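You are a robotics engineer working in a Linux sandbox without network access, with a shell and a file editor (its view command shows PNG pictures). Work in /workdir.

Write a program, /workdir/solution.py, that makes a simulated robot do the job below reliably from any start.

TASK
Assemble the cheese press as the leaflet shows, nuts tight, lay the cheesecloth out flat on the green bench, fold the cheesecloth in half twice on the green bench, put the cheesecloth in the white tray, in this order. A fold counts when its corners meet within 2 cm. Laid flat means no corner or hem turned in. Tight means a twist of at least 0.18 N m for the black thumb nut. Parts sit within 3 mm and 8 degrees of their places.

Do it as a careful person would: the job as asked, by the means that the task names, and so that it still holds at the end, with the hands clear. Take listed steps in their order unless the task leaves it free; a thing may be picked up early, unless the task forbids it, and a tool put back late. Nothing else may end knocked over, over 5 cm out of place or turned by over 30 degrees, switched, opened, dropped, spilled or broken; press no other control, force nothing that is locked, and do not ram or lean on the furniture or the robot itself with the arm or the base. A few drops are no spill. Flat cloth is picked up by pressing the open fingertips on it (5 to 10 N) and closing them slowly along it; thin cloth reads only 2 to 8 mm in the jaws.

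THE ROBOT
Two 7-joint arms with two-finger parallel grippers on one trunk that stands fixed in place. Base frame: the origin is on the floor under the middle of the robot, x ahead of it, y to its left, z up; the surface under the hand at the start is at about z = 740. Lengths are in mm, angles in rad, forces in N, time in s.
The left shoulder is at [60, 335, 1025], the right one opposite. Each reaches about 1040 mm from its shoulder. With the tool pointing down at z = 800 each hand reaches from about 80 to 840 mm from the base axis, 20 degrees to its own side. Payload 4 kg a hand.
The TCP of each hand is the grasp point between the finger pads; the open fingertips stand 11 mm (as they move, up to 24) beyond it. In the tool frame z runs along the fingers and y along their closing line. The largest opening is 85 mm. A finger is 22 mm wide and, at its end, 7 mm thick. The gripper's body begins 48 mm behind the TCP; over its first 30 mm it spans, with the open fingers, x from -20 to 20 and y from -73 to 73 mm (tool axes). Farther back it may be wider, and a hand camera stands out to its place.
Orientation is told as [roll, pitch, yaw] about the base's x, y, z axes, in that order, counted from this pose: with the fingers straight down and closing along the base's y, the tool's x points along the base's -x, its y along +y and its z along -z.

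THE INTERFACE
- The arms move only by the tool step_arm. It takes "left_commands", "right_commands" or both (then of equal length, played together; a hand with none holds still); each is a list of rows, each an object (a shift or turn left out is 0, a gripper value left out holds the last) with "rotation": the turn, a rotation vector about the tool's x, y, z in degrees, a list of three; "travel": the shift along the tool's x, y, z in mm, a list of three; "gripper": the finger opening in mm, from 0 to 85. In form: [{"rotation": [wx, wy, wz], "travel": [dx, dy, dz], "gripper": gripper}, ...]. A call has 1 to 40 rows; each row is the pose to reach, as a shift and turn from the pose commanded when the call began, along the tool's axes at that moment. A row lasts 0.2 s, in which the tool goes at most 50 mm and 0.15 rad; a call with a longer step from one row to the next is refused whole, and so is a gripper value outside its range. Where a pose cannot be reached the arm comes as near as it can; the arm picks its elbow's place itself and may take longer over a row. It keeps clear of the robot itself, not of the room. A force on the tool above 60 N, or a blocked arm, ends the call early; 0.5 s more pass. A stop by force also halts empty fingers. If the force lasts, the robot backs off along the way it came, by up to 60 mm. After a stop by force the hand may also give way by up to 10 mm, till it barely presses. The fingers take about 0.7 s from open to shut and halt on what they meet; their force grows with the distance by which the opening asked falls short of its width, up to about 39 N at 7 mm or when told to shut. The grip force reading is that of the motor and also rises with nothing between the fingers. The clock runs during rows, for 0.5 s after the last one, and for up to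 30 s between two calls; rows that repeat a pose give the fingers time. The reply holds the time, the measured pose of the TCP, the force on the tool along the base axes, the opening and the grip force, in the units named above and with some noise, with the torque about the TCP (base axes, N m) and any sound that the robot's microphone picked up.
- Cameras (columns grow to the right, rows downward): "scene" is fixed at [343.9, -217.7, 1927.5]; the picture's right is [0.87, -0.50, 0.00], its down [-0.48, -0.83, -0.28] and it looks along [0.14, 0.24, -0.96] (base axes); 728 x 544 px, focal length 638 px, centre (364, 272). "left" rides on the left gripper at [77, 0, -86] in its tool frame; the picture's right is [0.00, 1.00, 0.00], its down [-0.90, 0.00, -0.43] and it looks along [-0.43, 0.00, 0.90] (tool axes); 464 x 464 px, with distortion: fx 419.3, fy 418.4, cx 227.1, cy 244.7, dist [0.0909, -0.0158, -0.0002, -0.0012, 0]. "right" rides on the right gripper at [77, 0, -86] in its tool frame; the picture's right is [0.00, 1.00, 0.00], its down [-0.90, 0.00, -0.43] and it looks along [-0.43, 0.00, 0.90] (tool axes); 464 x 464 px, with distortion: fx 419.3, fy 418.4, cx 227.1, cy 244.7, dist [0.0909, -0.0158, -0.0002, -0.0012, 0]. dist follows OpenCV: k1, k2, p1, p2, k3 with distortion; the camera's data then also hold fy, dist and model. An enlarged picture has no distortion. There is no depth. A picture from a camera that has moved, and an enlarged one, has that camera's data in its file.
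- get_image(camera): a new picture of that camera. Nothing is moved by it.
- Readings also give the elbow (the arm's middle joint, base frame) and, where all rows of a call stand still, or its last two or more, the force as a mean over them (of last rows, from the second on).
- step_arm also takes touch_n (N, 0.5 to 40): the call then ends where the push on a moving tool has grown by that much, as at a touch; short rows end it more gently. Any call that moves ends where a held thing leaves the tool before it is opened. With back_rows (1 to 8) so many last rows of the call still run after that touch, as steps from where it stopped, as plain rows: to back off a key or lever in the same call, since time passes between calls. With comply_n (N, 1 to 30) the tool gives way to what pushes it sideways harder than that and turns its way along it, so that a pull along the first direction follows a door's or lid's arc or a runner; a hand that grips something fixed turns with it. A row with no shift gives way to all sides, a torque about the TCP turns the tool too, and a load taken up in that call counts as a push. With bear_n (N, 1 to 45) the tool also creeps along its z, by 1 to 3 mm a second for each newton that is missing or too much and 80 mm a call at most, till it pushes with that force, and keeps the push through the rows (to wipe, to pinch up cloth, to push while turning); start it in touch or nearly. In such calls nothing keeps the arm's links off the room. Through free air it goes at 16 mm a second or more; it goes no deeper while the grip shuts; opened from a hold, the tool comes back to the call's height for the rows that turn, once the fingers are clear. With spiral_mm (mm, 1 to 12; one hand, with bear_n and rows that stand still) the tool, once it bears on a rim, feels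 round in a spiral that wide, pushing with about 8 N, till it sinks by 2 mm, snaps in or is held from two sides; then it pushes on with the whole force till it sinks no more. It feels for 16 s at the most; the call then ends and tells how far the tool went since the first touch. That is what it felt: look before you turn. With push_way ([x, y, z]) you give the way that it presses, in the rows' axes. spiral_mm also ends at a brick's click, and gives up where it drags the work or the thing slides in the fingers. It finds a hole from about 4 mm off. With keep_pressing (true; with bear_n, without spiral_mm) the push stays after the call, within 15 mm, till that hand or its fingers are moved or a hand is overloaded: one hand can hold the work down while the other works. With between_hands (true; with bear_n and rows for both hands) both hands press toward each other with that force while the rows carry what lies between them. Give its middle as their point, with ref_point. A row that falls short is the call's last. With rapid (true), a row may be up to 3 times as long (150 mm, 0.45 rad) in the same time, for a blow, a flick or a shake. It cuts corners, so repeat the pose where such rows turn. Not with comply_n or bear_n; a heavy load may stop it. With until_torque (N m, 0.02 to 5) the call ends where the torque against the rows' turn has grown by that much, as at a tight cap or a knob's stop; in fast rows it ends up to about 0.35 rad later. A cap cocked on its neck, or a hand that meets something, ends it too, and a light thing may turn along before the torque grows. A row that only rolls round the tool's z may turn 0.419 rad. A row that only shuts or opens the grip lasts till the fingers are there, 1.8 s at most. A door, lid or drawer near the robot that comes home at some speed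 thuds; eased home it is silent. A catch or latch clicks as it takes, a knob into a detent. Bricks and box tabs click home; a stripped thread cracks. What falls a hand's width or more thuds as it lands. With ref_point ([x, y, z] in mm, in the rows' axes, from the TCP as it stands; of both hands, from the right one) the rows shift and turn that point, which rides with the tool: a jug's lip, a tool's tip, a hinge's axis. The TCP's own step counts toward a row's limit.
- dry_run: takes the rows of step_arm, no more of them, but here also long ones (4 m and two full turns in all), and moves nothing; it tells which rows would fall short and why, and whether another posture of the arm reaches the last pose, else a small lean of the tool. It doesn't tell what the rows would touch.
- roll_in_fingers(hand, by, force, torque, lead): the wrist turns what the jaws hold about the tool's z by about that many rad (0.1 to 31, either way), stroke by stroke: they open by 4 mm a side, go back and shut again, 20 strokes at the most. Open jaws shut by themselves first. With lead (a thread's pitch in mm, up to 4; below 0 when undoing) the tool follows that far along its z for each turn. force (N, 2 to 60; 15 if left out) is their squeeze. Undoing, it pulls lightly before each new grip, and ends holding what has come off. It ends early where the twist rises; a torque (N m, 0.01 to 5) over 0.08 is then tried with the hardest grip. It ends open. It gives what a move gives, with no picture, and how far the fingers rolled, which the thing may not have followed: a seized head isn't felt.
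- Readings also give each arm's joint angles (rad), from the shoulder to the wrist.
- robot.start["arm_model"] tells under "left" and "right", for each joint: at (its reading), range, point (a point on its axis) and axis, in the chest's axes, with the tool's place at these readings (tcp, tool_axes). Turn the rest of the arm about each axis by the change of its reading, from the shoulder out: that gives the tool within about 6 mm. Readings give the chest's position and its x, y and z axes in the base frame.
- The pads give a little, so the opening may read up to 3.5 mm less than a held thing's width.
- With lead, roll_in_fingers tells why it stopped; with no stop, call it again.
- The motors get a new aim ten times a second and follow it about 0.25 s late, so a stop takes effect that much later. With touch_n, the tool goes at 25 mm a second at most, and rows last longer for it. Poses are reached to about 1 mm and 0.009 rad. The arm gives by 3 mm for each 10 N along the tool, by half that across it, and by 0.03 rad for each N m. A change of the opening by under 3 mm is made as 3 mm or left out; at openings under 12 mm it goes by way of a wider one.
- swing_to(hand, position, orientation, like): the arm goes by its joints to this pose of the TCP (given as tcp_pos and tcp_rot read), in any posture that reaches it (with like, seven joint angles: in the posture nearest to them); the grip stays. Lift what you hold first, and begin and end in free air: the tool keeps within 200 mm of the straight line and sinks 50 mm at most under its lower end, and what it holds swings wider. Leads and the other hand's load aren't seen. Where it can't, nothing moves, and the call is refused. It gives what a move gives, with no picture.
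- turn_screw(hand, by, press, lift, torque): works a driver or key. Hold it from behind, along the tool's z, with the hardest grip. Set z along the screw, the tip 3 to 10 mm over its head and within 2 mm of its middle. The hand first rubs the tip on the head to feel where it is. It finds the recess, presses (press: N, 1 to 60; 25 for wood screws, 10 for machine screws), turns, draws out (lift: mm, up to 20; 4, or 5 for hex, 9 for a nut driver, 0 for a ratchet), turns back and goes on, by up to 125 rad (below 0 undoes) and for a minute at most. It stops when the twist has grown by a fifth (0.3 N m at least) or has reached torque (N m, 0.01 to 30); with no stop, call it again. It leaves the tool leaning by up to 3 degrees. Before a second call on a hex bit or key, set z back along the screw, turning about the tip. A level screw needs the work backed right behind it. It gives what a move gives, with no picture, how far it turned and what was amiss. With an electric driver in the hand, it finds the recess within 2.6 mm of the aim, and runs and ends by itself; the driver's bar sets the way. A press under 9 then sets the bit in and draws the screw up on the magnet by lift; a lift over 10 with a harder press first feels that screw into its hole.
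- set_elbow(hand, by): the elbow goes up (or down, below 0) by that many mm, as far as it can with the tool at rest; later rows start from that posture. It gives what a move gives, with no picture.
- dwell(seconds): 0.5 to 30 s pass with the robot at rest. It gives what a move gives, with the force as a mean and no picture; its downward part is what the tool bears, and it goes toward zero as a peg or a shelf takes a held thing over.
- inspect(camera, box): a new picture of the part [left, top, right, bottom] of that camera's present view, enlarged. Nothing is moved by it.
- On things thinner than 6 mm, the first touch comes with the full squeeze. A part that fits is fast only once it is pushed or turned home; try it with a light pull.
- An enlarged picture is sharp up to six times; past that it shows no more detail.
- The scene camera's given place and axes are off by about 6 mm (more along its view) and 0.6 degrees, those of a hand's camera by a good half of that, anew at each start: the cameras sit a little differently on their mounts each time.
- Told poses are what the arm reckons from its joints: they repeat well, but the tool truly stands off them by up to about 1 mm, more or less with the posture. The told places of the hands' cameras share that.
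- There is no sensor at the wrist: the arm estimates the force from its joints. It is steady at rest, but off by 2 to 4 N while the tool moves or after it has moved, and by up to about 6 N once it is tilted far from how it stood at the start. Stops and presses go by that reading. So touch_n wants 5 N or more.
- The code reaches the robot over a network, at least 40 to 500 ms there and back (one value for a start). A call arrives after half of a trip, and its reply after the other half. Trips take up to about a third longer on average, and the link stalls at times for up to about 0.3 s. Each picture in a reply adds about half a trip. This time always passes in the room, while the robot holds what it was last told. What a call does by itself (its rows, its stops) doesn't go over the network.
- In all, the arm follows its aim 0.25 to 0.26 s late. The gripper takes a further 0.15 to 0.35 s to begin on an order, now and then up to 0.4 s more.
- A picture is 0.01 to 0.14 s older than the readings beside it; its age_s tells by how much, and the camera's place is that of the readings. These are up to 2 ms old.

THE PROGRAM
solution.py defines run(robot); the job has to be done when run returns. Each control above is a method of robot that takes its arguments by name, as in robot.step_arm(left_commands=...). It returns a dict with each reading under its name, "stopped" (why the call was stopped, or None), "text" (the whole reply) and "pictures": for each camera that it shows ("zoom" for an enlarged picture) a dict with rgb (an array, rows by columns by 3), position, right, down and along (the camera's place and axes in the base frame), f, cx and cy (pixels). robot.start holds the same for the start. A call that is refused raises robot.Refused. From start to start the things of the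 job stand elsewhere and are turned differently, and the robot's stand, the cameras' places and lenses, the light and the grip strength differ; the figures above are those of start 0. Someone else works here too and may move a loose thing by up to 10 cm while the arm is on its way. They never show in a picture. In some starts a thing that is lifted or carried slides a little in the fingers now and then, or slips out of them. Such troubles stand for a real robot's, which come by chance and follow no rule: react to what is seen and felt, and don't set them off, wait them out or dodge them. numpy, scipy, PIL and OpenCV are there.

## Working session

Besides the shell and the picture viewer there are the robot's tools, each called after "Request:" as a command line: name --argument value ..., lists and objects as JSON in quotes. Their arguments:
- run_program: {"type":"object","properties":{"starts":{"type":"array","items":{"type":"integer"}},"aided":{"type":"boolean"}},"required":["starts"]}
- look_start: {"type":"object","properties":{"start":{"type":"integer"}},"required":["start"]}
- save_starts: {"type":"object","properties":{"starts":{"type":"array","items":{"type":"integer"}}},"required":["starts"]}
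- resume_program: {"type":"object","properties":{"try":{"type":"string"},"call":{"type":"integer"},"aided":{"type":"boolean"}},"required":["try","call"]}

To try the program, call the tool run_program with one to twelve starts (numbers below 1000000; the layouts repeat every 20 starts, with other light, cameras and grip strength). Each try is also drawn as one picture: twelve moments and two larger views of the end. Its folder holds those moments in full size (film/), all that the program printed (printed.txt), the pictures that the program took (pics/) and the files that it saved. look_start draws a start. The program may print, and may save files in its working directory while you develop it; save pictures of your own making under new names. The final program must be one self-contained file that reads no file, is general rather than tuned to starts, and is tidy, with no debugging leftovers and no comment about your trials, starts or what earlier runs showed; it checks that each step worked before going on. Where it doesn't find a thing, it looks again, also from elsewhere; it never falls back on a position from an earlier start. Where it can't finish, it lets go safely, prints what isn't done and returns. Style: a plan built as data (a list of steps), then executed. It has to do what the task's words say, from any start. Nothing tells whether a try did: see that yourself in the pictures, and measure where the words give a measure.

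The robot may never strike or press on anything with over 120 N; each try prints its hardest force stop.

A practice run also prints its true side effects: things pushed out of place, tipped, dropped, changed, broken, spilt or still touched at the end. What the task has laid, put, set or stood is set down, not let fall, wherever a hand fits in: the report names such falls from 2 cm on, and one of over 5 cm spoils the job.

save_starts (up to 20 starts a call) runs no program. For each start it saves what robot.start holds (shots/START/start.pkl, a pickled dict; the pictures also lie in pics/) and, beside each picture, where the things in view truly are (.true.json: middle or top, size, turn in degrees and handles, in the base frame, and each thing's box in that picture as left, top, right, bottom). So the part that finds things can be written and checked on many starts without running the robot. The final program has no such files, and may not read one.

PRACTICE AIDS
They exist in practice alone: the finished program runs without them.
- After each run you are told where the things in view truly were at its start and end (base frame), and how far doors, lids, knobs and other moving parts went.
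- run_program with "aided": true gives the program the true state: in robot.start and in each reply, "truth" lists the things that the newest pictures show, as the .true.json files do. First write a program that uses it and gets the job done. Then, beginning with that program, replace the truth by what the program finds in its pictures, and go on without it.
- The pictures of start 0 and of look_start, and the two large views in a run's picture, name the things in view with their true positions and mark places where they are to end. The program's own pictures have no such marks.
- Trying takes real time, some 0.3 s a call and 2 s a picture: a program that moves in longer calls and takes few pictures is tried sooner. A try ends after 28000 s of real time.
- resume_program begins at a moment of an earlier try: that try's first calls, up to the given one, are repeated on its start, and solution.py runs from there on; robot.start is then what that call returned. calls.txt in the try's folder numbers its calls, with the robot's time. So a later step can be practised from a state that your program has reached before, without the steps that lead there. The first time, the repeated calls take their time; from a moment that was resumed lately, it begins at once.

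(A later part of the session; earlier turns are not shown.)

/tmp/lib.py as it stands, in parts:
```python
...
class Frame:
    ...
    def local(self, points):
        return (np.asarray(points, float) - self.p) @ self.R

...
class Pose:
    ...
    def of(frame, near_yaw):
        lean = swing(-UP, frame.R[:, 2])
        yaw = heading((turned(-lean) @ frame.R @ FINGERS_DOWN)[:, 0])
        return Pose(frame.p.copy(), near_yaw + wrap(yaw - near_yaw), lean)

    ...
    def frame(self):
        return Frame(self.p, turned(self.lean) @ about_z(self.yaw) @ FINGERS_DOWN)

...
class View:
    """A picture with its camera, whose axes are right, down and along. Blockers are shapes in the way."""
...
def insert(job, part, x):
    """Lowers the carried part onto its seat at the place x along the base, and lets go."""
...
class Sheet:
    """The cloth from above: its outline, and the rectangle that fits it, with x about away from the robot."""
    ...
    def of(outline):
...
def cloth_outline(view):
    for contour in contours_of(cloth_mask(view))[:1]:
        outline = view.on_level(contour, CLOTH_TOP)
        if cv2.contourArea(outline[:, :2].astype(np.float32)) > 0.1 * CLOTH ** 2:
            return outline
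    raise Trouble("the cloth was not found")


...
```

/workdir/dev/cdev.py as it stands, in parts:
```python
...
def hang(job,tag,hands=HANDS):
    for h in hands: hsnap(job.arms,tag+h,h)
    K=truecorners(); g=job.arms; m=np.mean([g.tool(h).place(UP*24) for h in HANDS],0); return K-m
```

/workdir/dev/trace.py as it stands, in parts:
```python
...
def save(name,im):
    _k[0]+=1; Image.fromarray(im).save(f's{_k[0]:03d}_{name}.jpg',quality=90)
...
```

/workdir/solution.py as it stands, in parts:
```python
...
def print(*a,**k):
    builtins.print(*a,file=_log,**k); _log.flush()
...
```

```bash
cd /workdir && for n in 048 050 051 052; do d=$(ls -d runs/${n}_* | head -1); echo "#### $n"; python3 - $d/solution.py <<'EOF'
import sys,re
s=open(sys.argv[1]).read()
i=s.rindex('def hang(job')
t=s[i:]
t=t[t.index('\ndef ',5):]
print(t[:2600])
EOF
done
```

```text
#### 048

def zs(job,tag,cam='right'):
    r=job.arms.call('get_image',camera=cam); _k[0]+=1; Image.fromarray(r['pictures'][cam]['rgb'][90:410,67:387]).save(f's{_k[0]:02d}_{tag}.png')
def report(job,tag):
    s=see_cloth(job); K=truecorners(); D=K-K.mean(0); D=D@s.frame.R; print(tag,I(s.size),'SPREAD',spreadof(K),'x',I(D[:,0]),'y',I(D[:,1]),'z',I(K[:,2]-740)); return s
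def Q(job): print(' q',*[job.arms.joints(h).round(1).tolist() for h in HANDS])
def axes(s): return [at_height(c,BENCH) for c in s.corners],s.frame.R[:,0],s.frame.R[:,1]
def variant():
    f='/workdir/dev/counter'; v=int(open(f).read()); open(f,'w').write(str(v+1)); return v
def flatrep(tag):
    K=truecorners(); F=Frame((K[0]+K[1])/2,about_z(heading(K[1]-K[0])-PI/2)); L=F.local(K)
    print(tag,'w',round(norm(K[1]-K[0])),'K2',I(L[2]),'K3',I(L[3]))
def line(lane,held,half,x,z,out,roll=0.0,splay=None):
    return {h:Nip(lane.place(vec(x,half*SIDE[h],z)),lane.yaw+out,n.camera,n.splay if splay is None else splay).pose(h,roll) for h,n in held.items()}
def spread_side(job,s,lane):
    C=dict(zip(HANDS,s.corners[2:])); N={}
    for h in HANDS:
        o=s.corner_way(C[h])-SIDE[h]*PI/4+PI
        N[h]=Nip(at_height(C[h],BENCH)+along(o-SIDE[h]*PI/2)*6,o,-SIDE[h])
    held=scoop(job,N,40,7,3); half=CLOTH/2-36
    near=lane.local((held['left'].point+held['right'].point)/2)[0]
    def L(x,z,d=0,r=0): return {h:Nip(lane.place(vec(x,(half-d)*SIDE[h],z)),lane.yaw+SIDE[h]*PI/2,-SIDE[h],-r).pose(h) for h in HANDS}
    carry(job,posed(held,0,36),speed=100)
    carry(job,L(near+40,135,5),L(40,320),L(200,320,0,.2),speed=200,rest=1); check_holding(job)
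    carry(job,L(200,296,0,.2),L(-20,46),L(-70,13),L(-141,11),speed=150,rest=1)
    carry(job,L(-146,3),speed=80)
    open_along(job,{h:lane.R[:,1]*SIDE[h] for h in HANDS},46); lift_off(job); zs(job,'s'); flatrep('s0')
def stretch_pair(job,A,B,by=14,inset=9,yaws=None):
    """left presses at A, right at B"""
    g=job.arms; u=unit(at_height(A-B,0)); P={'left':A,'right':B}
    N={h:tips_at(h,at_height(P[h],BENCH),easy_yaw(h,P[h])) for h in HANDS}
    come_over(job,N,0); carry(job,*[{h:N[h].shifted(UP*z) for h in HANDS} for z in(20,8,3)],grip=0)
    g.play({h:[g.aim[h]]*4 for h in HANDS},bear_n=5)
    g.play({h:[g.aim[h].shifted(u*SIDE[h]*by*k/5) for k in(1,2,3,4,5,5)] for h in HANDS},bear_n=5); lift_off(job)
def fold_h(job,s,strip,op=48,half=128,depth=24,drag=50,roll=.55,side=0):
    g=job.arms; o=s.frame.yaw
    l,r=(np.mean(s.span(0,y),axis=0) for y in(122,-122)); a=(heading(l-r)-PI/2+o)/2
    F=Frame(at_height((l+r)/2,BENCH+2),about_z(a)); held={h:Nip(F.place(vec(0,half
#### 050

def zs(job,tag,cam='right'):
    r=job.arms.call('get_image',camera=cam); _k[0]+=1; Image.fromarray(r['pictures'][cam]['rgb'][90:410,67:387]).save(f's{_k[0]:02d}_{tag}.png')
def report(job,tag):
    s=see_cloth(job); K=truecorners(); D=K-K.mean(0); D=D@s.frame.R; print(tag,I(s.size),'SPREAD',spreadof(K),'x',I(D[:,0]),'y',I(D[:,1]),'z',I(K[:,2]-740)); return s
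def Q(job): print(' q',*[job.arms.joints(h).round(1).tolist() for h in HANDS])
def axes(s): return [at_height(c,BENCH) for c in s.corners],s.frame.R[:,0],s.frame.R[:,1]
def variant():
    f='/workdir/dev/counter'; v=int(open(f).read()); open(f,'w').write(str(v+1)); return v
def flatrep(tag):
    K=truecorners(); F=Frame((K[0]+K[1])/2,about_z(heading(K[1]-K[0])-PI/2)); L=F.local(K)
    print(tag,'w',round(norm(K[1]-K[0])),'K2',I(L[2]),'K3',I(L[3]))
def line(lane,held,half,x,z,out,roll=0.0,splay=None):
    return {h:Nip(lane.place(vec(x,half*SIDE[h],z)),lane.yaw+out,n.camera,n.splay if splay is None else splay).pose(h,roll) for h,n in held.items()}
def spread_side(job,s,lane):
    C=dict(zip(HANDS,s.corners[2:])); N={}
    for h in HANDS:
        o=s.corner_way(C[h])-SIDE[h]*PI/4+PI
        N[h]=Nip(at_height(C[h],BENCH)+along(o-SIDE[h]*PI/2)*6,o,-SIDE[h])
    held=scoop(job,N,40,7,3); half=CLOTH/2-36
    near=lane.local((held['left'].point+held['right'].point)/2)[0]
    def L(x,z,d=0,r=0): return {h:Nip(lane.place(vec(x,(half-d)*SIDE[h],z)),lane.yaw+SIDE[h]*PI/2,-SIDE[h],-r).pose(h) for h in HANDS}
    carry(job,posed(held,0,36),speed=100)
    carry(job,L(near+40,135,5),L(40,320),L(200,320,0,.2),speed=200,rest=1); check_holding(job)
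    carry(job,L(200,296,0,.2),L(-20,46),L(-70,13),L(-141,11),speed=150,rest=1)
    carry(job,L(-146,3),speed=80)
    open_along(job,{h:lane.R[:,1]*SIDE[h] for h in HANDS},46); lift_off(job); zs(job,'s'); flatrep('s0')
def stretch_pair(job,A,B,by=14,inset=9,yaws=None):
    """left presses at A, right at B"""
    g=job.arms; u=unit(at_height(A-B,0)); P={'left':A,'right':B}
    N={h:tips_at(h,at_height(P[h],BENCH),easy_yaw(h,P[h])) for h in HANDS}
    come_over(job,N,0); carry(job,*[{h:N[h].shifted(UP*z) for h in HANDS} for z in(20,8,3)],grip=0)
    g.play({h:[g.aim[h]]*4 for h in HANDS},bear_n=5)
    g.play({h:[g.aim[h].shifted(u*SIDE[h]*by*k/5) for k in(1,2,3,4,5,5)] for h in HANDS},bear_n=5); lift_off(job)
def fold_h(job,s,strip,op=48,half=128,depth=24,drag=50,roll=.55,side=0):
    g=job.arms; o=s.frame.yaw
    l,r=(np.mean(s.span(0,y),axis=0) for y in(122,-122)); a=(heading(l-r)-PI/2+o)/2
    F=Frame(at_height((l+r)/2,BENCH+2),about_z(a)); held={h:Nip(F.place(vec(0,half
#### 051

def zs(job,tag,cam='right'):
    r=job.arms.call('get_image',camera=cam); _k[0]+=1; Image.fromarray(r['pictures'][cam]['rgb'][90:410,67:387]).save(f's{_k[0]:02d}_{tag}.png')
def report(job,tag):
    s=see_cloth(job); K=truecorners(); D=K-K.mean(0); D=D@s.frame.R; print(tag,I(s.size),'SPREAD',spreadof(K),'x',I(D[:,0]),'y',I(D[:,1]),'z',I(K[:,2]-740)); return s
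def Q(job): print(' q',*[job.arms.joints(h).round(1).tolist() for h in HANDS])
def axes(s): return [at_height(c,BENCH) for c in s.corners],s.frame.R[:,0],s.frame.R[:,1]
def variant():
    f='/workdir/dev/counter'; v=int(open(f).read()); open(f,'w').write(str(v+1)); return v
def flatrep(tag):
    K=truecorners(); F=Frame((K[0]+K[1])/2,about_z(heading(K[1]-K[0])-PI/2)); L=F.local(K)
    print(tag,'w',round(norm(K[1]-K[0])),'K2',I(L[2]),'K3',I(L[3]))
def line(lane,held,half,x,z,out,roll=0.0,splay=None):
    return {h:Nip(lane.place(vec(x,half*SIDE[h],z)),lane.yaw+out,n.camera,n.splay if splay is None else splay).pose(h,roll) for h,n in held.items()}
def spread_side(job,s,lane):
    C=dict(zip(HANDS,s.corners[2:])); N={}
    for h in HANDS:
        o=s.corner_way(C[h])-SIDE[h]*PI/4+PI
        N[h]=Nip(at_height(C[h],BENCH)+along(o-SIDE[h]*PI/2)*6,o,-SIDE[h])
    held=scoop(job,N,40,7,3); half=CLOTH/2-36
    near=lane.local((held['left'].point+held['right'].point)/2)[0]
    def L(x,z,d=0,r=0): return {h:Nip(lane.place(vec(x,(half-d)*SIDE[h],z)),lane.yaw+SIDE[h]*PI/2,-SIDE[h],-r).pose(h) for h in HANDS}
    carry(job,posed(held,0,36),speed=100)
    carry(job,L(near+40,135,5),L(40,320),L(200,320,0,.2),speed=200,rest=1); check_holding(job)
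    carry(job,L(200,296,0,.2),L(-20,46),L(-70,13),L(-141,11),speed=150,rest=1)
    carry(job,L(-146,3),speed=80)
    open_along(job,{h:lane.R[:,1]*SIDE[h] for h in HANDS},46); lift_off(job); zs(job,'s'); flatrep('s0')
def stretch_pair(job,A,B,by=14,inset=9,yaws=None):
    """left presses at A, right at B"""
    g=job.arms; u=unit(at_height(A-B,0)); P={'left':A,'right':B}
    N={h:tips_at(h,at_height(P[h],BENCH),easy_yaw(h,P[h])) for h in HANDS}
    come_over(job,N,0); carry(job,*[{h:N[h].shifted(UP*z) for h in HANDS} for z in(20,8,3)],grip=0)
    g.play({h:[g.aim[h]]*4 for h in HANDS},bear_n=5)
    g.play({h:[g.aim[h].shifted(u*SIDE[h]*by*k/5) for k in(1,2,3,4,5,5)] for h in HANDS},bear_n=5); lift_off(job)
def fold_h(job,s,strip,op=48,half=128,depth=24,drag=50,roll=.55,side=0):
    g=job.arms; o=s.frame.yaw
    l,r=(np.mean(s.span(0,y),axis=0) for y in(122,-122)); a=(heading(l-r)-PI/2+o)/2
    F=Frame(at_height((l+r)/2,BENCH+2),about_z(a)); held={h:Nip(F.place(vec(0,half
#### 052

def zs(job,tag,cam='right'):
    r=job.arms.call('get_image',camera=cam); _k[0]+=1; Image.fromarray(r['pictures'][cam]['rgb'][90:410,67:387]).save(f's{_k[0]:02d}_{tag}.png')
def report(job,tag):
    s=see_cloth(job); K=truecorners(); D=K-K.mean(0); D=D@s.frame.R; print(tag,I(s.size),'SPREAD',spreadof(K),'x',I(D[:,0]),'y',I(D[:,1]),'z',I(K[:,2]-740)); return s
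def Q(job): print(' q',*[job.arms.joints(h).round(1).tolist() for h in HANDS])
def axes(s): return [at_height(c,BENCH) for c in s.corners],s.frame.R[:,0],s.frame.R[:,1]
def variant():
    f='/workdir/dev/counter'; v=int(open(f).read()); open(f,'w').write(str(v+1)); return v
def flatrep(tag):
    K=truecorners(); F=Frame((K[0]+K[1])/2,about_z(heading(K[1]-K[0])-PI/2)); L=F.local(K)
    print(tag,'w',round(norm(K[1]-K[0])),'K2',I(L[2]),'K3',I(L[3]))
def line(lane,held,half,x,z,out,roll=0.0,splay=None):
    return {h:Nip(lane.place(vec(x,half*SIDE[h],z)),lane.yaw+out,n.camera,n.splay if splay is None else splay).pose(h,roll) for h,n in held.items()}
def spread_side(job,s,lane):
    C=dict(zip(HANDS,s.corners[2:])); N={}
    for h in HANDS:
        o=s.corner_way(C[h])-SIDE[h]*PI/4+PI
        N[h]=Nip(at_height(C[h],BENCH)+along(o-SIDE[h]*PI/2)*6,o,-SIDE[h])
    held=scoop(job,N,40,7,3); half=CLOTH/2-36
    near=lane.local((held['left'].point+held['right'].point)/2)[0]
    def L(x,z,d=0,r=0): return {h:Nip(lane.place(vec(x,(half-d)*SIDE[h],z)),lane.yaw+SIDE[h]*PI/2,-SIDE[h],-r).pose(h) for h in HANDS}
    carry(job,posed(held,0,36),speed=100)
    carry(job,L(near+40,135,5),L(40,320),L(200,320,0,.2),speed=200,rest=1); check_holding(job)
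    carry(job,L(200,296,0,.2),L(-20,46),L(-70,13),L(-141,11),speed=150,rest=1)
    carry(job,L(-146,3),speed=80)
    open_along(job,{h:lane.R[:,1]*SIDE[h] for h in HANDS},46); lift_off(job); zs(job,'s'); flatrep('s0')
def stretch_pair(job,A,B,by=14,inset=9,yaws=None):
    """left presses at A, right at B"""
    g=job.arms; u=unit(at_height(A-B,0)); P={'left':A,'right':B}
    N={h:tips_at(h,at_height(P[h],BENCH),easy_yaw(h,P[h])) for h in HANDS}
    come_over(job,N,0); carry(job,*[{h:N[h].shifted(UP*z) for h in HANDS} for z in(20,8,3)],grip=0)
    g.play({h:[g.aim[h]]*4 for h in HANDS},bear_n=5)
    g.play({h:[g.aim[h].shifted(u*SIDE[h]*by*k/5) for k in(1,2,3,4,5,5)] for h in HANDS},bear_n=5); lift_off(job)
def fold_h(job,s,strip,op=48,half=128,depth=24,drag=50,roll=.55,side=0):
    g=job.arms; o=s.frame.yaw
    l,r=(np.mean(s.span(0,y),axis=0) for y in(122,-122)); a=(heading(l-r)-PI/2+o)/2
    F=Frame(at_height((l+r)/2,BENCH+2),about_z(a)); held={h:Nip(F.place(vec(0,half
```

```bash
cd /workdir && for n in 050 051 052; do for d in runs/${n}_*; do echo "$(basename $d) $(sed -n '1p;/^F1/,$p' $d/log.txt | grep -v '^ *q \|^ *#\|^ L' | cut -c1-110 | tr '\n' ';' | sed 's/, /,/g; s/  */ /g' | cut -c1-420)"; done; done
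```

```text
050_start173 V (18,0,48,'press');F1 [154,319] miss [1,-8,-1] [20,-8,1]; g 7.7; far x [-57,-47,-55,-59] y [-162,150,155,-153] z [1,1,1,2]; g 4.0; held x [-59,-47,-65,-68] y [-159,150,144,-139] z [1,1,1,3]; g 1.9 2.4; hang x [35,18,-30,-23] y [-2,14,9,-21] z [8,10,48,46];F2 [161,163] SPREAD 72 x [41,3,-30,-14] y [2,22,-7,-17] z [4,4,1,11]; g 4.5 1.9; g 3.2 1.9; h x [39,28,-40,-26] y [-14,19,4,-9] z [13,9,50,52]; g 3.2 1.9; laid x [
050_start213 V (38,0,36,'hover');F1 [157,316] miss [4,0,-2] [1,5,-1]; g 3.7; far x [-56,-64,-65,-58] y [-150,153,145,-149] z [1,1,2,3]; held x [-65,-71,-71,-68] y [-140,146,137,-138] z [1,1,2,3]; g 2.8 2.8; hang x [-1,3,0,-2] y [-13,14,13,-13] z [42,40,53,51];F2 [156,157] SPREAD 19 x [5,-1,-4,0] y [3,9,-2,-10] z [1,2,2,1]; g 6.8 1.9; g 1.6 1.9; h x [22,61,-33,-50] y [0,5,2,-7] z [1,1,52,46]; g 1.6 1.6; laid x [-81,-30,69,42] y [-
050_start233 V (38,0,36,'press');F1 [157,316] miss [1,-1,-3] [2,6,0]; g 4.0; far x [-54,-57,-59,-55] y [-152,155,147,-150] z [1,1,1,3]; g 1.6; held x [-54,-57,-62,-66] y [-152,155,144,-139] z [1,1,1,1]; g 1.6 2.3; hang x [17,11,-18,-11] y [-2,5,2,-6] z [18,18,52,50];F2 [148,168] SPREAD 62 x [20,11,-19,-12] y [20,24,-11,-33] z [1,1,1,2]; g 2.0 0.0;TROUBLE the left hand does not hold the cloth;
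050_start253 V (18,15,36,'press');F1 [156,318] miss [0,-2,-1] [-1,-2,0]; g 7.9; far x [-42,-61,-58,-41] y [-157,154,149,-152] z [2,1,2,3]; g 1.7; held x [-45,-61,-61,-52] y [-154,154,146,-142] z [1,1,2,2]; g 1.7 2.4; hang x [19,24,-22,-22] y [-9,3,10,-3] z [10,7,53,51];F2 [160,170] SPREAD 83 x [25,32,-26,-31] y [24,23,-16,-31] z [1,14,1,6]; g 2.9 1.7; g 2.9 1.7; h x [33,45,-35,-43] y [-12,2,4,5] z [8,18,53,50]; g 2.4 1.7; laid x 
050_start74 V (45,10,36,'hover');F1 [159,318] miss [68,-21,1] [-1,-18,1]; g 10.1; far x [-1,-65,-65,-68] y [-158,131,143,-140] z [2,2,1,1]; held x [-2,-79,-86,-81] y [-157,118,122,-125] z [2,2,1,1]; g 2.0 10.1; hang x [93,64,-81,-76] y [-15,24,-7,-3] z [1,1,65,72];F2 [204,140] SPREAD 211 x [95,98,-100,-93] y [-48,1,33,15] z [1,6,1,9]; g 5.2 1.6; g 1.6 0.0;TROUBLE the left hand does not hold the cloth;
050_start76 V (38,22,36,'press');F1 [158,316] miss [1,3,-1] [1,5,-1]; g 4.7; far x [-50,-60,-61,-49] y [-150,153,143,-150] z [1,1,2,3]; g 10.9; held x [-55,-68,-74,-56] y [-144,144,128,-143] z [1,2,2,2]; g 10.9 2.3; hang x [20,27,-26,-22] y [3,14,-8,-8] z [13,8,62,49];F2 [162,173] SPREAD 77 x [24,26,-33,-17] y [22,23,-25,-20] z [1,14,1,1]; g 2.9 2.1; g 2.9 2.1; h x [28,30,-38,-20] y [-11,9,5,-3] z [13,16,65,34]; g 2.9 2.1; laid 
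050_start94 V (45,10,30,'press');F1 [157,317] miss [-1,1,-2] [1,5,0]; g 6.1; far x [-45,-64,-64,-35] y [-160,155,145,-155] z [1,1,2,4]; g 0.0;TROUBLE the left hand does not hold the cloth;
051_start173 V (30,64,70,70,5);F1 [154,324] miss [6,-17,-2] [-10,-15,1]; g 10.9; far x [-51,-61,-37,-59] y [-161,149,157,-144] z [1,2,1,3]; mid x [-51,-61,-37,-59] y [-161,149,157,-144] z [1,2,1,3]; held x [-51,-62,-52,-61] y [-161,149,143,-141] z [1,2,2,1]; g 1.9 10.9; hang x [28,65,-49,-43] y [-36,40,-1,-3] z [1,1,64,62];F2 [161,160] SPREAD 164 x [26,90,-67,-50] y [16,30,-19,-27] z [1,7,1,10]; g 4.0 1.9; g 2.4 1.9; h x [27,80,-
051_start213 V (30,48,76,0,5);F1 [156,316] miss [4,-3,-1] [-1,3,-1]; g 4.7; far x [-48,-58,-58,-50] y [-156,152,149,-152] z [1,1,2,3]; held x [-48,-58,-63,-58] y [-156,152,143,-142] z [1,1,1,2]; g 1.9 2.5; hang x [16,6,-12,-10] y [-11,5,15,-8] z [10,10,35,29];F2 [156,161] SPREAD 36 x [14,6,-12,-9] y [12,12,-10,-15] z [1,1,1,2]; g 4.3 1.6; g 2.8 1.6; h x [11,30,-12,-28] y [-6,17,3,-14] z [4,7,37,29]; g 2.8 1.6; laid x [-7,-1,30,-2
051_start233 V (30,48,84,50,5);F1 [155,316] miss [-8,-8,-13] [7,4,0]; g 8.8; far x [-52,-54,-60,-42] y [-158,154,150,-147] z [2,1,1,16]; mid x [-52,-55,-64,-47] y [-158,152,145,-145] z [2,1,1,14]; held x [-52,-55,-67,-52] y [-158,152,142,-139] z [1,1,1,14]; g 2.3 7.2; hang x [24,64,-42,-46] y [-35,35,5,-5] z [1,1,41,42];F2 [166,165] SPREAD 131 x [26,67,-48,-46] y [17,33,-17,-34] z [1,11,1,13]; g 4.3 2.0; g 3.2 2.0; h x [37,49,-37
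051_start253 V (22,48,76,44,5);F1 [155,317] miss [2,-3,-1] [0,0,-1]; g 2.4; far x [-27,-59,-58,-28] y [-163,148,145,-160] z [1,1,2,2]; mid x [-27,-59,-58,-28] y [-163,148,145,-160] z [1,1,2,2]; held x [-27,-59,-58,-28] y [-163,148,145,-160] z [1,1,2,2]; g 0.0 2.4;TROUBLE the left hand does not hold the cloth;
051_start74 V (38,48,66,0,5);F1 [156,316] miss [-1,2,0] [2,6,0]; g 2.3; far x [-46,-61,-62,-44] y [-152,155,147,-152] z [1,1,2,2]; held x [-46,-61,-66,-55] y [-152,154,143,-141] z [1,1,1,1]; g 1.6 2.3; hang x [14,14,-15,-12] y [-11,5,8,-3] z [14,8,35,35];F2 [153,162] SPREAD 54 x [15,16,-19,-12] y [-6,26,1,-21] z [1,7,1,5]; g 8.5 1.6; g 7.6 1.6; h x [50,38,-46,-42] y [0,36,-16,-20] z [1,1,35,34]; g 2.9 2.0; laid x [32,44,-42,-33]
051_start76 V (22,64,70,0,3);F1 [158,317] miss [-1,4,-1] [0,4,0]; g 6.5; far x [-41,-41,-43,-38] y [-152,153,150,-154] z [1,1,1,1]; held x [-41,-41,-49,-50] y [-152,153,143,-143] z [1,1,1,1]; g 2.1 2.3; hang x [19,40,-29,-30] y [-29,20,16,-8] z [1,1,39,33];F2 [154,173] SPREAD 87 x [20,34,-29,-25] y [29,27,-18,-37] z [1,12,1,4]; g 7.3 2.1; g 2.9 2.1; h x [24,49,-34,-39] y [21,20,-20,-21] z [1,10,36,34]; g 2.9 2.1; laid x [9,25,-7
051_start94 V (30,64,76,44,5);F1 [157,317] miss [3,0,-4] [-1,3,-1]; g 3.8; far x [-50,-56,-56,-53] y [-150,146,143,-148] z [1,1,2,2]; mid x [-50,-56,-55,-55] y [-148,146,142,-145] z [1,1,2,2]; held x [-57,-58,-57,-67] y [-142,145,141,-129] z [1,1,2,1]; g 9.9 2.6; hang x [15,20,-14,-20] y [-9,5,8,-4] z [24,15,39,57];F2 [153,162] SPREAD 64 x [17,19,-23,-13] y [-10,31,2,-23] z [1,1,1,4]; g 3.2 1.9; g 3.2 1.9; h x [22,22,-27,-17] y 
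052_start193 V (22,40,40,60);F1 [156,316] miss [2,-6,-13] [-4,4,-1]; g 1.5; far x [-47,-49,-47,-43] y [-159,151,139,-146] z [1,2,2,13]; far x [-24,-32,-29,-18] y [-156,142,130,-143] z [1,2,2,13]; far x [2,-13,-9,9] y [-154,133,121,-140] z [1,2,2,13]; held x [3,-15,-13,10] y [-156,128,115,-142] z [1,2,2,13]; g 0.0 1.5;TROUBLE the left hand does not hold the cloth;
052_start213 V (30,48,3,40);F1 [153,325] miss [-3,-20,-15] [4,-11,1]; g 4.3; far x [-40,-55,-50,-42] y [-162,148,152,-143] z [1,2,1,15]; far x [-23,-45,-40,-24] y [-163,142,146,-144] z [1,2,1,15]; far x [-2,-26,-21,-3] y [-164,141,146,-145] z [1,2,1,15]; held x [-1,-27,-23,-14] y [-164,139,143,-138] z [1,1,1,12]; g 1.9 2.5; hang x [29,15,-37,-7] y [-10,-2,21,-9] z [8,12,58,56];F2 [152,167] SPREAD 79 x [26,22,-40,-8] y [28,30,-14,
052_start233 V (30,48,3,80);F1 [155,316] miss [1,1,0] [23,-3,0]; g 4.3; far x [-54,-36,-54,-54] y [-155,151,155,-147] z [1,1,1,2]; far x [-41,-11,-29,-40] y [-136,140,143,-129] z [1,1,1,2]; far x [-4,27,10,-3] y [-132,139,140,-124] z [1,1,1,2]; held x [-14,27,9,-16] y [-117,139,140,-100] z [1,1,1,1]; g 2.0 2.3; hang x [-14,24,6,-16] y [-7,9,4,-6] z [71,35,47,92];F2 [154,157] SPREAD 92 x [-14,27,6,-19] y [-9,32,26,-48] z [1,1,1,1]
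052_start253 V (30,48,20,60);F1 [152,321] miss [1,-15,-10] [0,-9,1]; g 2.9; far x [-56,-62,-49,-61] y [-161,152,152,-130] z [2,1,1,10]; far x [-51,-58,-44,-51] y [-142,133,133,-111] z [2,1,2,10]; far x [-36,-40,-25,-33] y [-127,119,120,-96] z [2,1,2,10]; held x [-53,-49,-35,-39] y [-97,102,106,-61] z [1,1,1,13]; g 3.6 2.9; hang x [-7,-5,9,3] y [-2,9,3,-10] z [84,80,80,120];F2 [155,165] SPREAD 44 x [3,-4,9,-8] y [6,10,12,-28] z [1
052_start74 V (22,48,10,80);F1 [156,317] miss [0,-2,-1] [9,0,-1]; g 2.3; far x [-54,-62,-61,-53] y [-161,152,144,-156] z [2,1,2,3]; far x [-46,-43,-41,-43] y [-138,135,126,-134] z [2,1,2,3]; far x [-15,-8,-5,-11] y [-131,130,122,-126] z [2,1,2,3]; held x [-23,-10,-12,-22] y [-115,126,107,-100] z [2,2,1,2]; g 3.6 2.3; hang x [-1,5,2,-5] y [-9,6,7,-3] z [66,60,82,85];F2 [161,158] SPREAD 25 x [-1,5,0,-3] y [9,11,-7,-12] z [1,2,3,1]
052_start76 V (30,40,10,100);F1 [158,316] miss [-3,3,0] [2,6,0]; g 2.1; far x [-53,-59,-59,-48] y [-159,154,142,-158] z [1,1,2,2]; far x [2,-20,-20,8] y [-165,145,134,-163] z [1,1,2,2]; far x [51,27,28,57] y [-165,144,132,-164] z [1,1,2,2]; held x [53,28,29,41] y [-165,144,132,-143] z [1,1,2,1]; g 1.6 1.6; hang x [34,73,-58,-50] y [-56,51,2,2] z [1,1,42,42];F2 [162,162] SPREAD 199 x [17,113,-72,-58] y [4,56,-19,-41] z [1,6,1,10]
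052_start94 V (38,48,10,60);F1 [157,317] miss [0,1,-3] [1,6,-1]; g 1.9; far x [-59,-57,-57,-56] y [-150,157,148,-148] z [1,1,2,4]; far x [-39,-39,-39,-36] y [-143,148,139,-142] z [1,1,2,4]; far x [-12,-13,-12,-9] y [-140,143,134,-139] z [1,1,2,4]; held x [-28,-22,-20,-34] y [-121,128,121,-106] z [2,1,2,4]; g 2.9 1.9; hang x [-7,8,8,-10] y [-17,16,16,-14] z [62,57,63,79]; !! swing_to was refused: it found no way there; nothing mo
```

```bash
cd /workdir && cat > /tmp/e.py <<'EOF'
import sys,glob,pickle; sys.path.insert(0,'/tmp')
from lib import *
np.set_printoptions(precision=0,suppress=True,linewidth=200)
S=np.arange(-140,141,20)
for tag,runs in(('F0','06[1-4]'),('F1','06[34]')):
  P=[]
  for f in sorted(glob.glob(f'runs/{runs}_*/*z{tag}.pkl')):
    pic,m,K=pickle.load(open(f,'rb')); s=Sheet.of(cloth_outline(View(pic,m))); L=s.frame.local(s.outline)
    r=[]
    for ax in(0,1):
        for sd in(1,-1):
            r.append([np.max(L[np.abs(L[:,1-ax]-t)<2,ax]*sd,initial=0)*sd for t in S])
    P.append(r)
  P=np.array(P); print(tag,len(P),'along',S)
  for n,a,b in zip(('far','near','left','right'),np.median(P,0),P.std(0)): print(n,a,'sd',b.max().round(1))
EOF
python3 /tmp/e.py
```

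```text
F0 31 along [-140 -120 -100  -80  -60  -40  -20    0   20   40   60   80  100  120  140]
far [160. 160. 159. 154. 152. 152. 152. 154. 155. 156. 156. 156. 157. 158. 160.] sd 1.7
near [-154. -154. -154. -154. -155. -158. -161. -160. -157. -153. -151. -152. -155. -157. -157.] sd 1.7
left [146. 150. 152. 152. 155. 157. 160. 161. 159. 156. 154. 153. 153. 155. 156.] sd 2.2
right [-162. -159. -157. -154. -153. -153. -153. -154. -155. -155. -155. -156. -156. -156. -156.] sd 1.6
F1 17 along [-140 -120 -100  -80  -60  -40  -20    0   20   40   60   80  100  120  140]
far [81. 80. 78. 78. 79. 79. 78. 77. 76. 76. 78. 80. 81. 82. 82.] sd 1.6
near [-77. -77. -77. -78. -79. -82. -84. -84. -81. -77. -75. -74. -76. -77. -77.] sd 1.3
left [  0.   0.   0. 124. 155. 156. 157. 157. 159. 161. 162. 162.   0.   0.   0.] sd 53.2
right [   0.    0.    0.  -86. -160. -159. -159. -158. -158. -158. -158. -156.    0.    0.    0.] sd 35.3
```

```bash
cd /workdir && python3 - <<'EOF'
import glob
from PIL import Image, ImageDraw
W=Image.new('RGB',(1800,900))
for j,s in enumerate((18,25,26,32)):
    fs=sorted(glob.glob(f'runs/064_start{s}/s*_z*.png'))[5:13]
    for i,f in enumerate(fs):
        im=Image.open(f); im.thumbnail((225,225)); ImageDraw.Draw(im).text((3,3),f[-16:],fill='magenta'); W.paste(im,(i*225,j*225))
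W.save('v/a.png')
EOF
```

```text
(no output)
```

View /workdir/v/a.png

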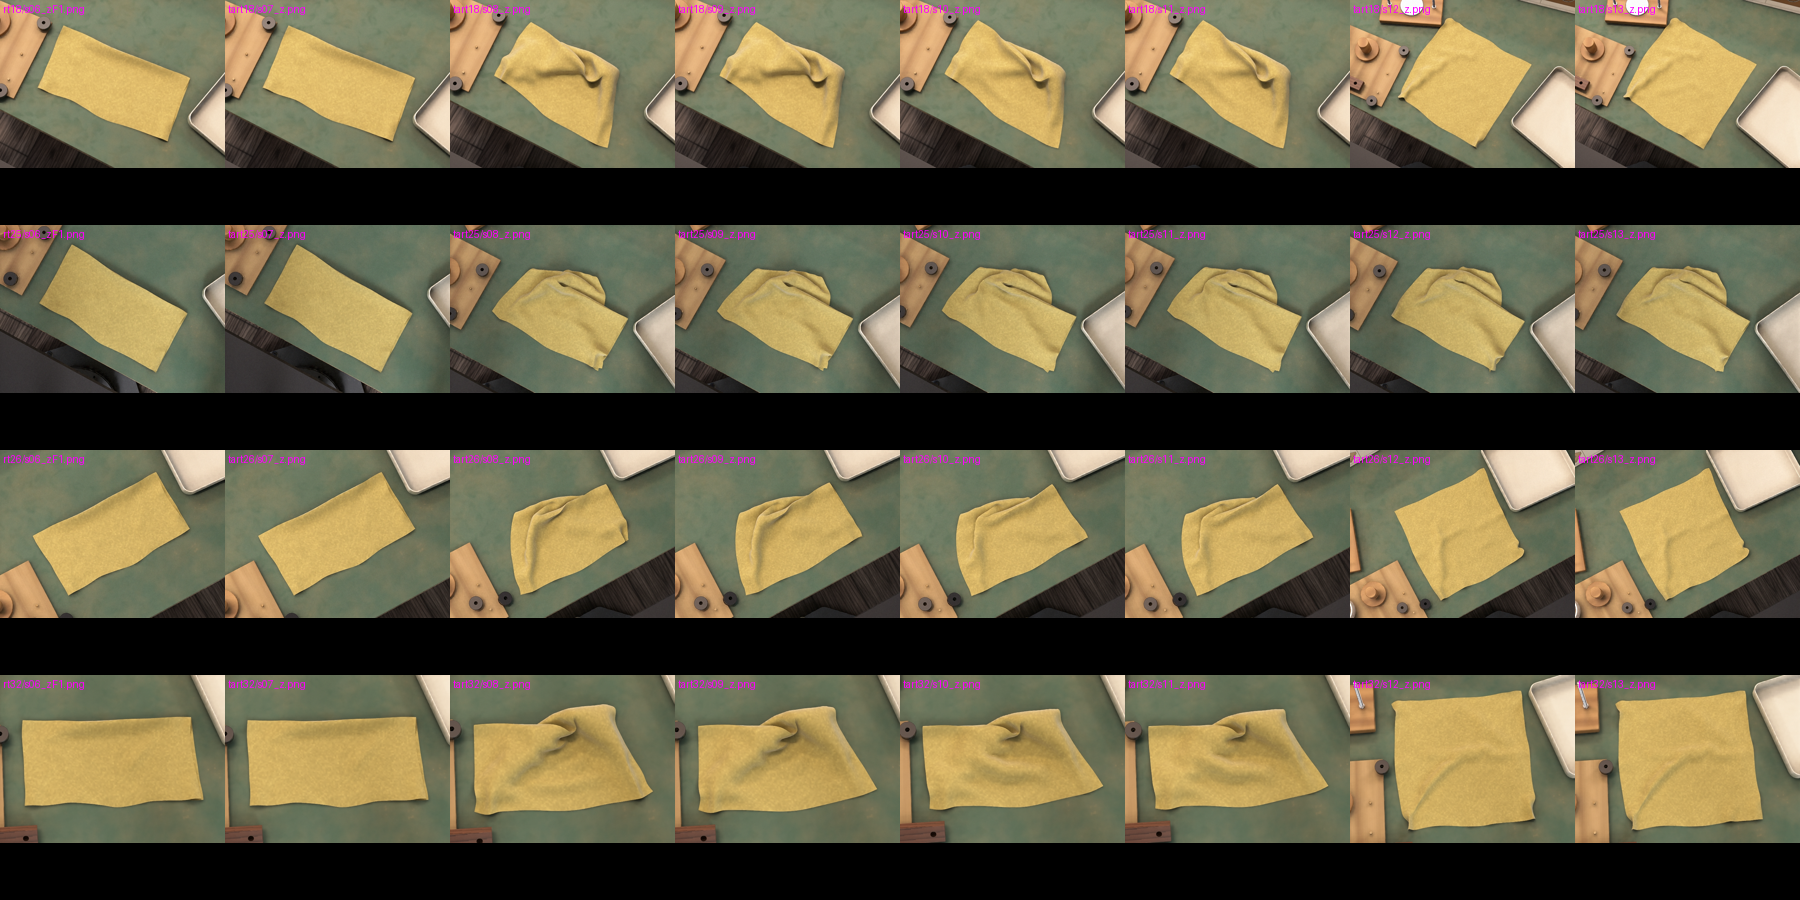

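```bash
cd /workdir; ls dev; wc -l dev/[1-8][0-9]_*.py; cat dev/build.sh; cat dev/main_e1.py
```

```text
10_core.py
20_vision.py
25_models.py
30_parts.py
35_job.py
40_press.py
50_cloth.py
60_fold.py
80_exec.py
aid.py
base0.py
build.sh
cdev.py
cl.py
cl2.py
cl3.py
cl4.py
counter
cs.sh
cs2.sh
cs3.sh
cs4.sh
cs5.sh
dims.py
flip_60_fold.txt
g.py
grid.py
main_c1.py
main_c10.py
main_c11.py
main_c12.py
main_c13.py
main_c14.py
main_c15.py
main_c16.py
main_c17.py
main_c18.py
main_c19.py
main_c2.py
main_c20.py
main_c21.py
main_c22.py
main_c23.py
main_c24.py
main_c3.py
main_c4.py
main_c5.py
main_c6.py
main_c7.py
main_c8.py
main_c9.py
main_d1.py
main_d2.py
main_d3.py
main_d4.py
main_d5.py
main_data.py
main_e1.py
main_k1.py
main_k2.py
main_p1.py
main_p2.py
main_p3.py
main_p4.py
main_p5.py
main_p6.py
main_r1.py
main_r2.py
main_r3.py
main_r4.py
mock.py
nip.py
nip_old.py
old058_50_cloth.txt
old058_60_fold.txt
old059_60_fold.txt
old063_50_cloth.txt
old063_60_fold.txt
old2_50_cloth.txt
old_50_cloth.py
old_60_fold.txt
show.py
sum.sh
tools.py
trace.py
  311 dev/10_core.py
   91 dev/20_vision.py
  269 dev/25_models.py
   26 dev/30_parts.py
   81 dev/35_job.py
  402 dev/40_press.py
  294 dev/50_cloth.py
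  217 dev/60_fold.py
   94 dev/80_exec.py
 1785 total
#!/bin/bash
# usage: build.sh [dev mains...]  -> solution.py
cd /workdir
cat dev/[1-9][0-9]_*.py "$@" > solution.py && python3 -m py_compile solution.py
N=startno()
FORCE={25,26,32,18}
_fo=fold_once
def forced(job):
    _fo(job)
    if N in FORCE: FORCE.discard(N); raise Spoilt('forced')
if 'mock' in os.getcwd():
    Sheet.measures=lambda *a:True; Sheet.lies_flat=True; Sheet.corner_gap=lambda *a:0
    def fb(job): job.base=Frame(vec(600,280,740))
    PLAN[0].action=fb; PLAN[12].action=fb
PLAN[10].action=forced
PLAN=PLAN[:1]+PLAN[8:]
```

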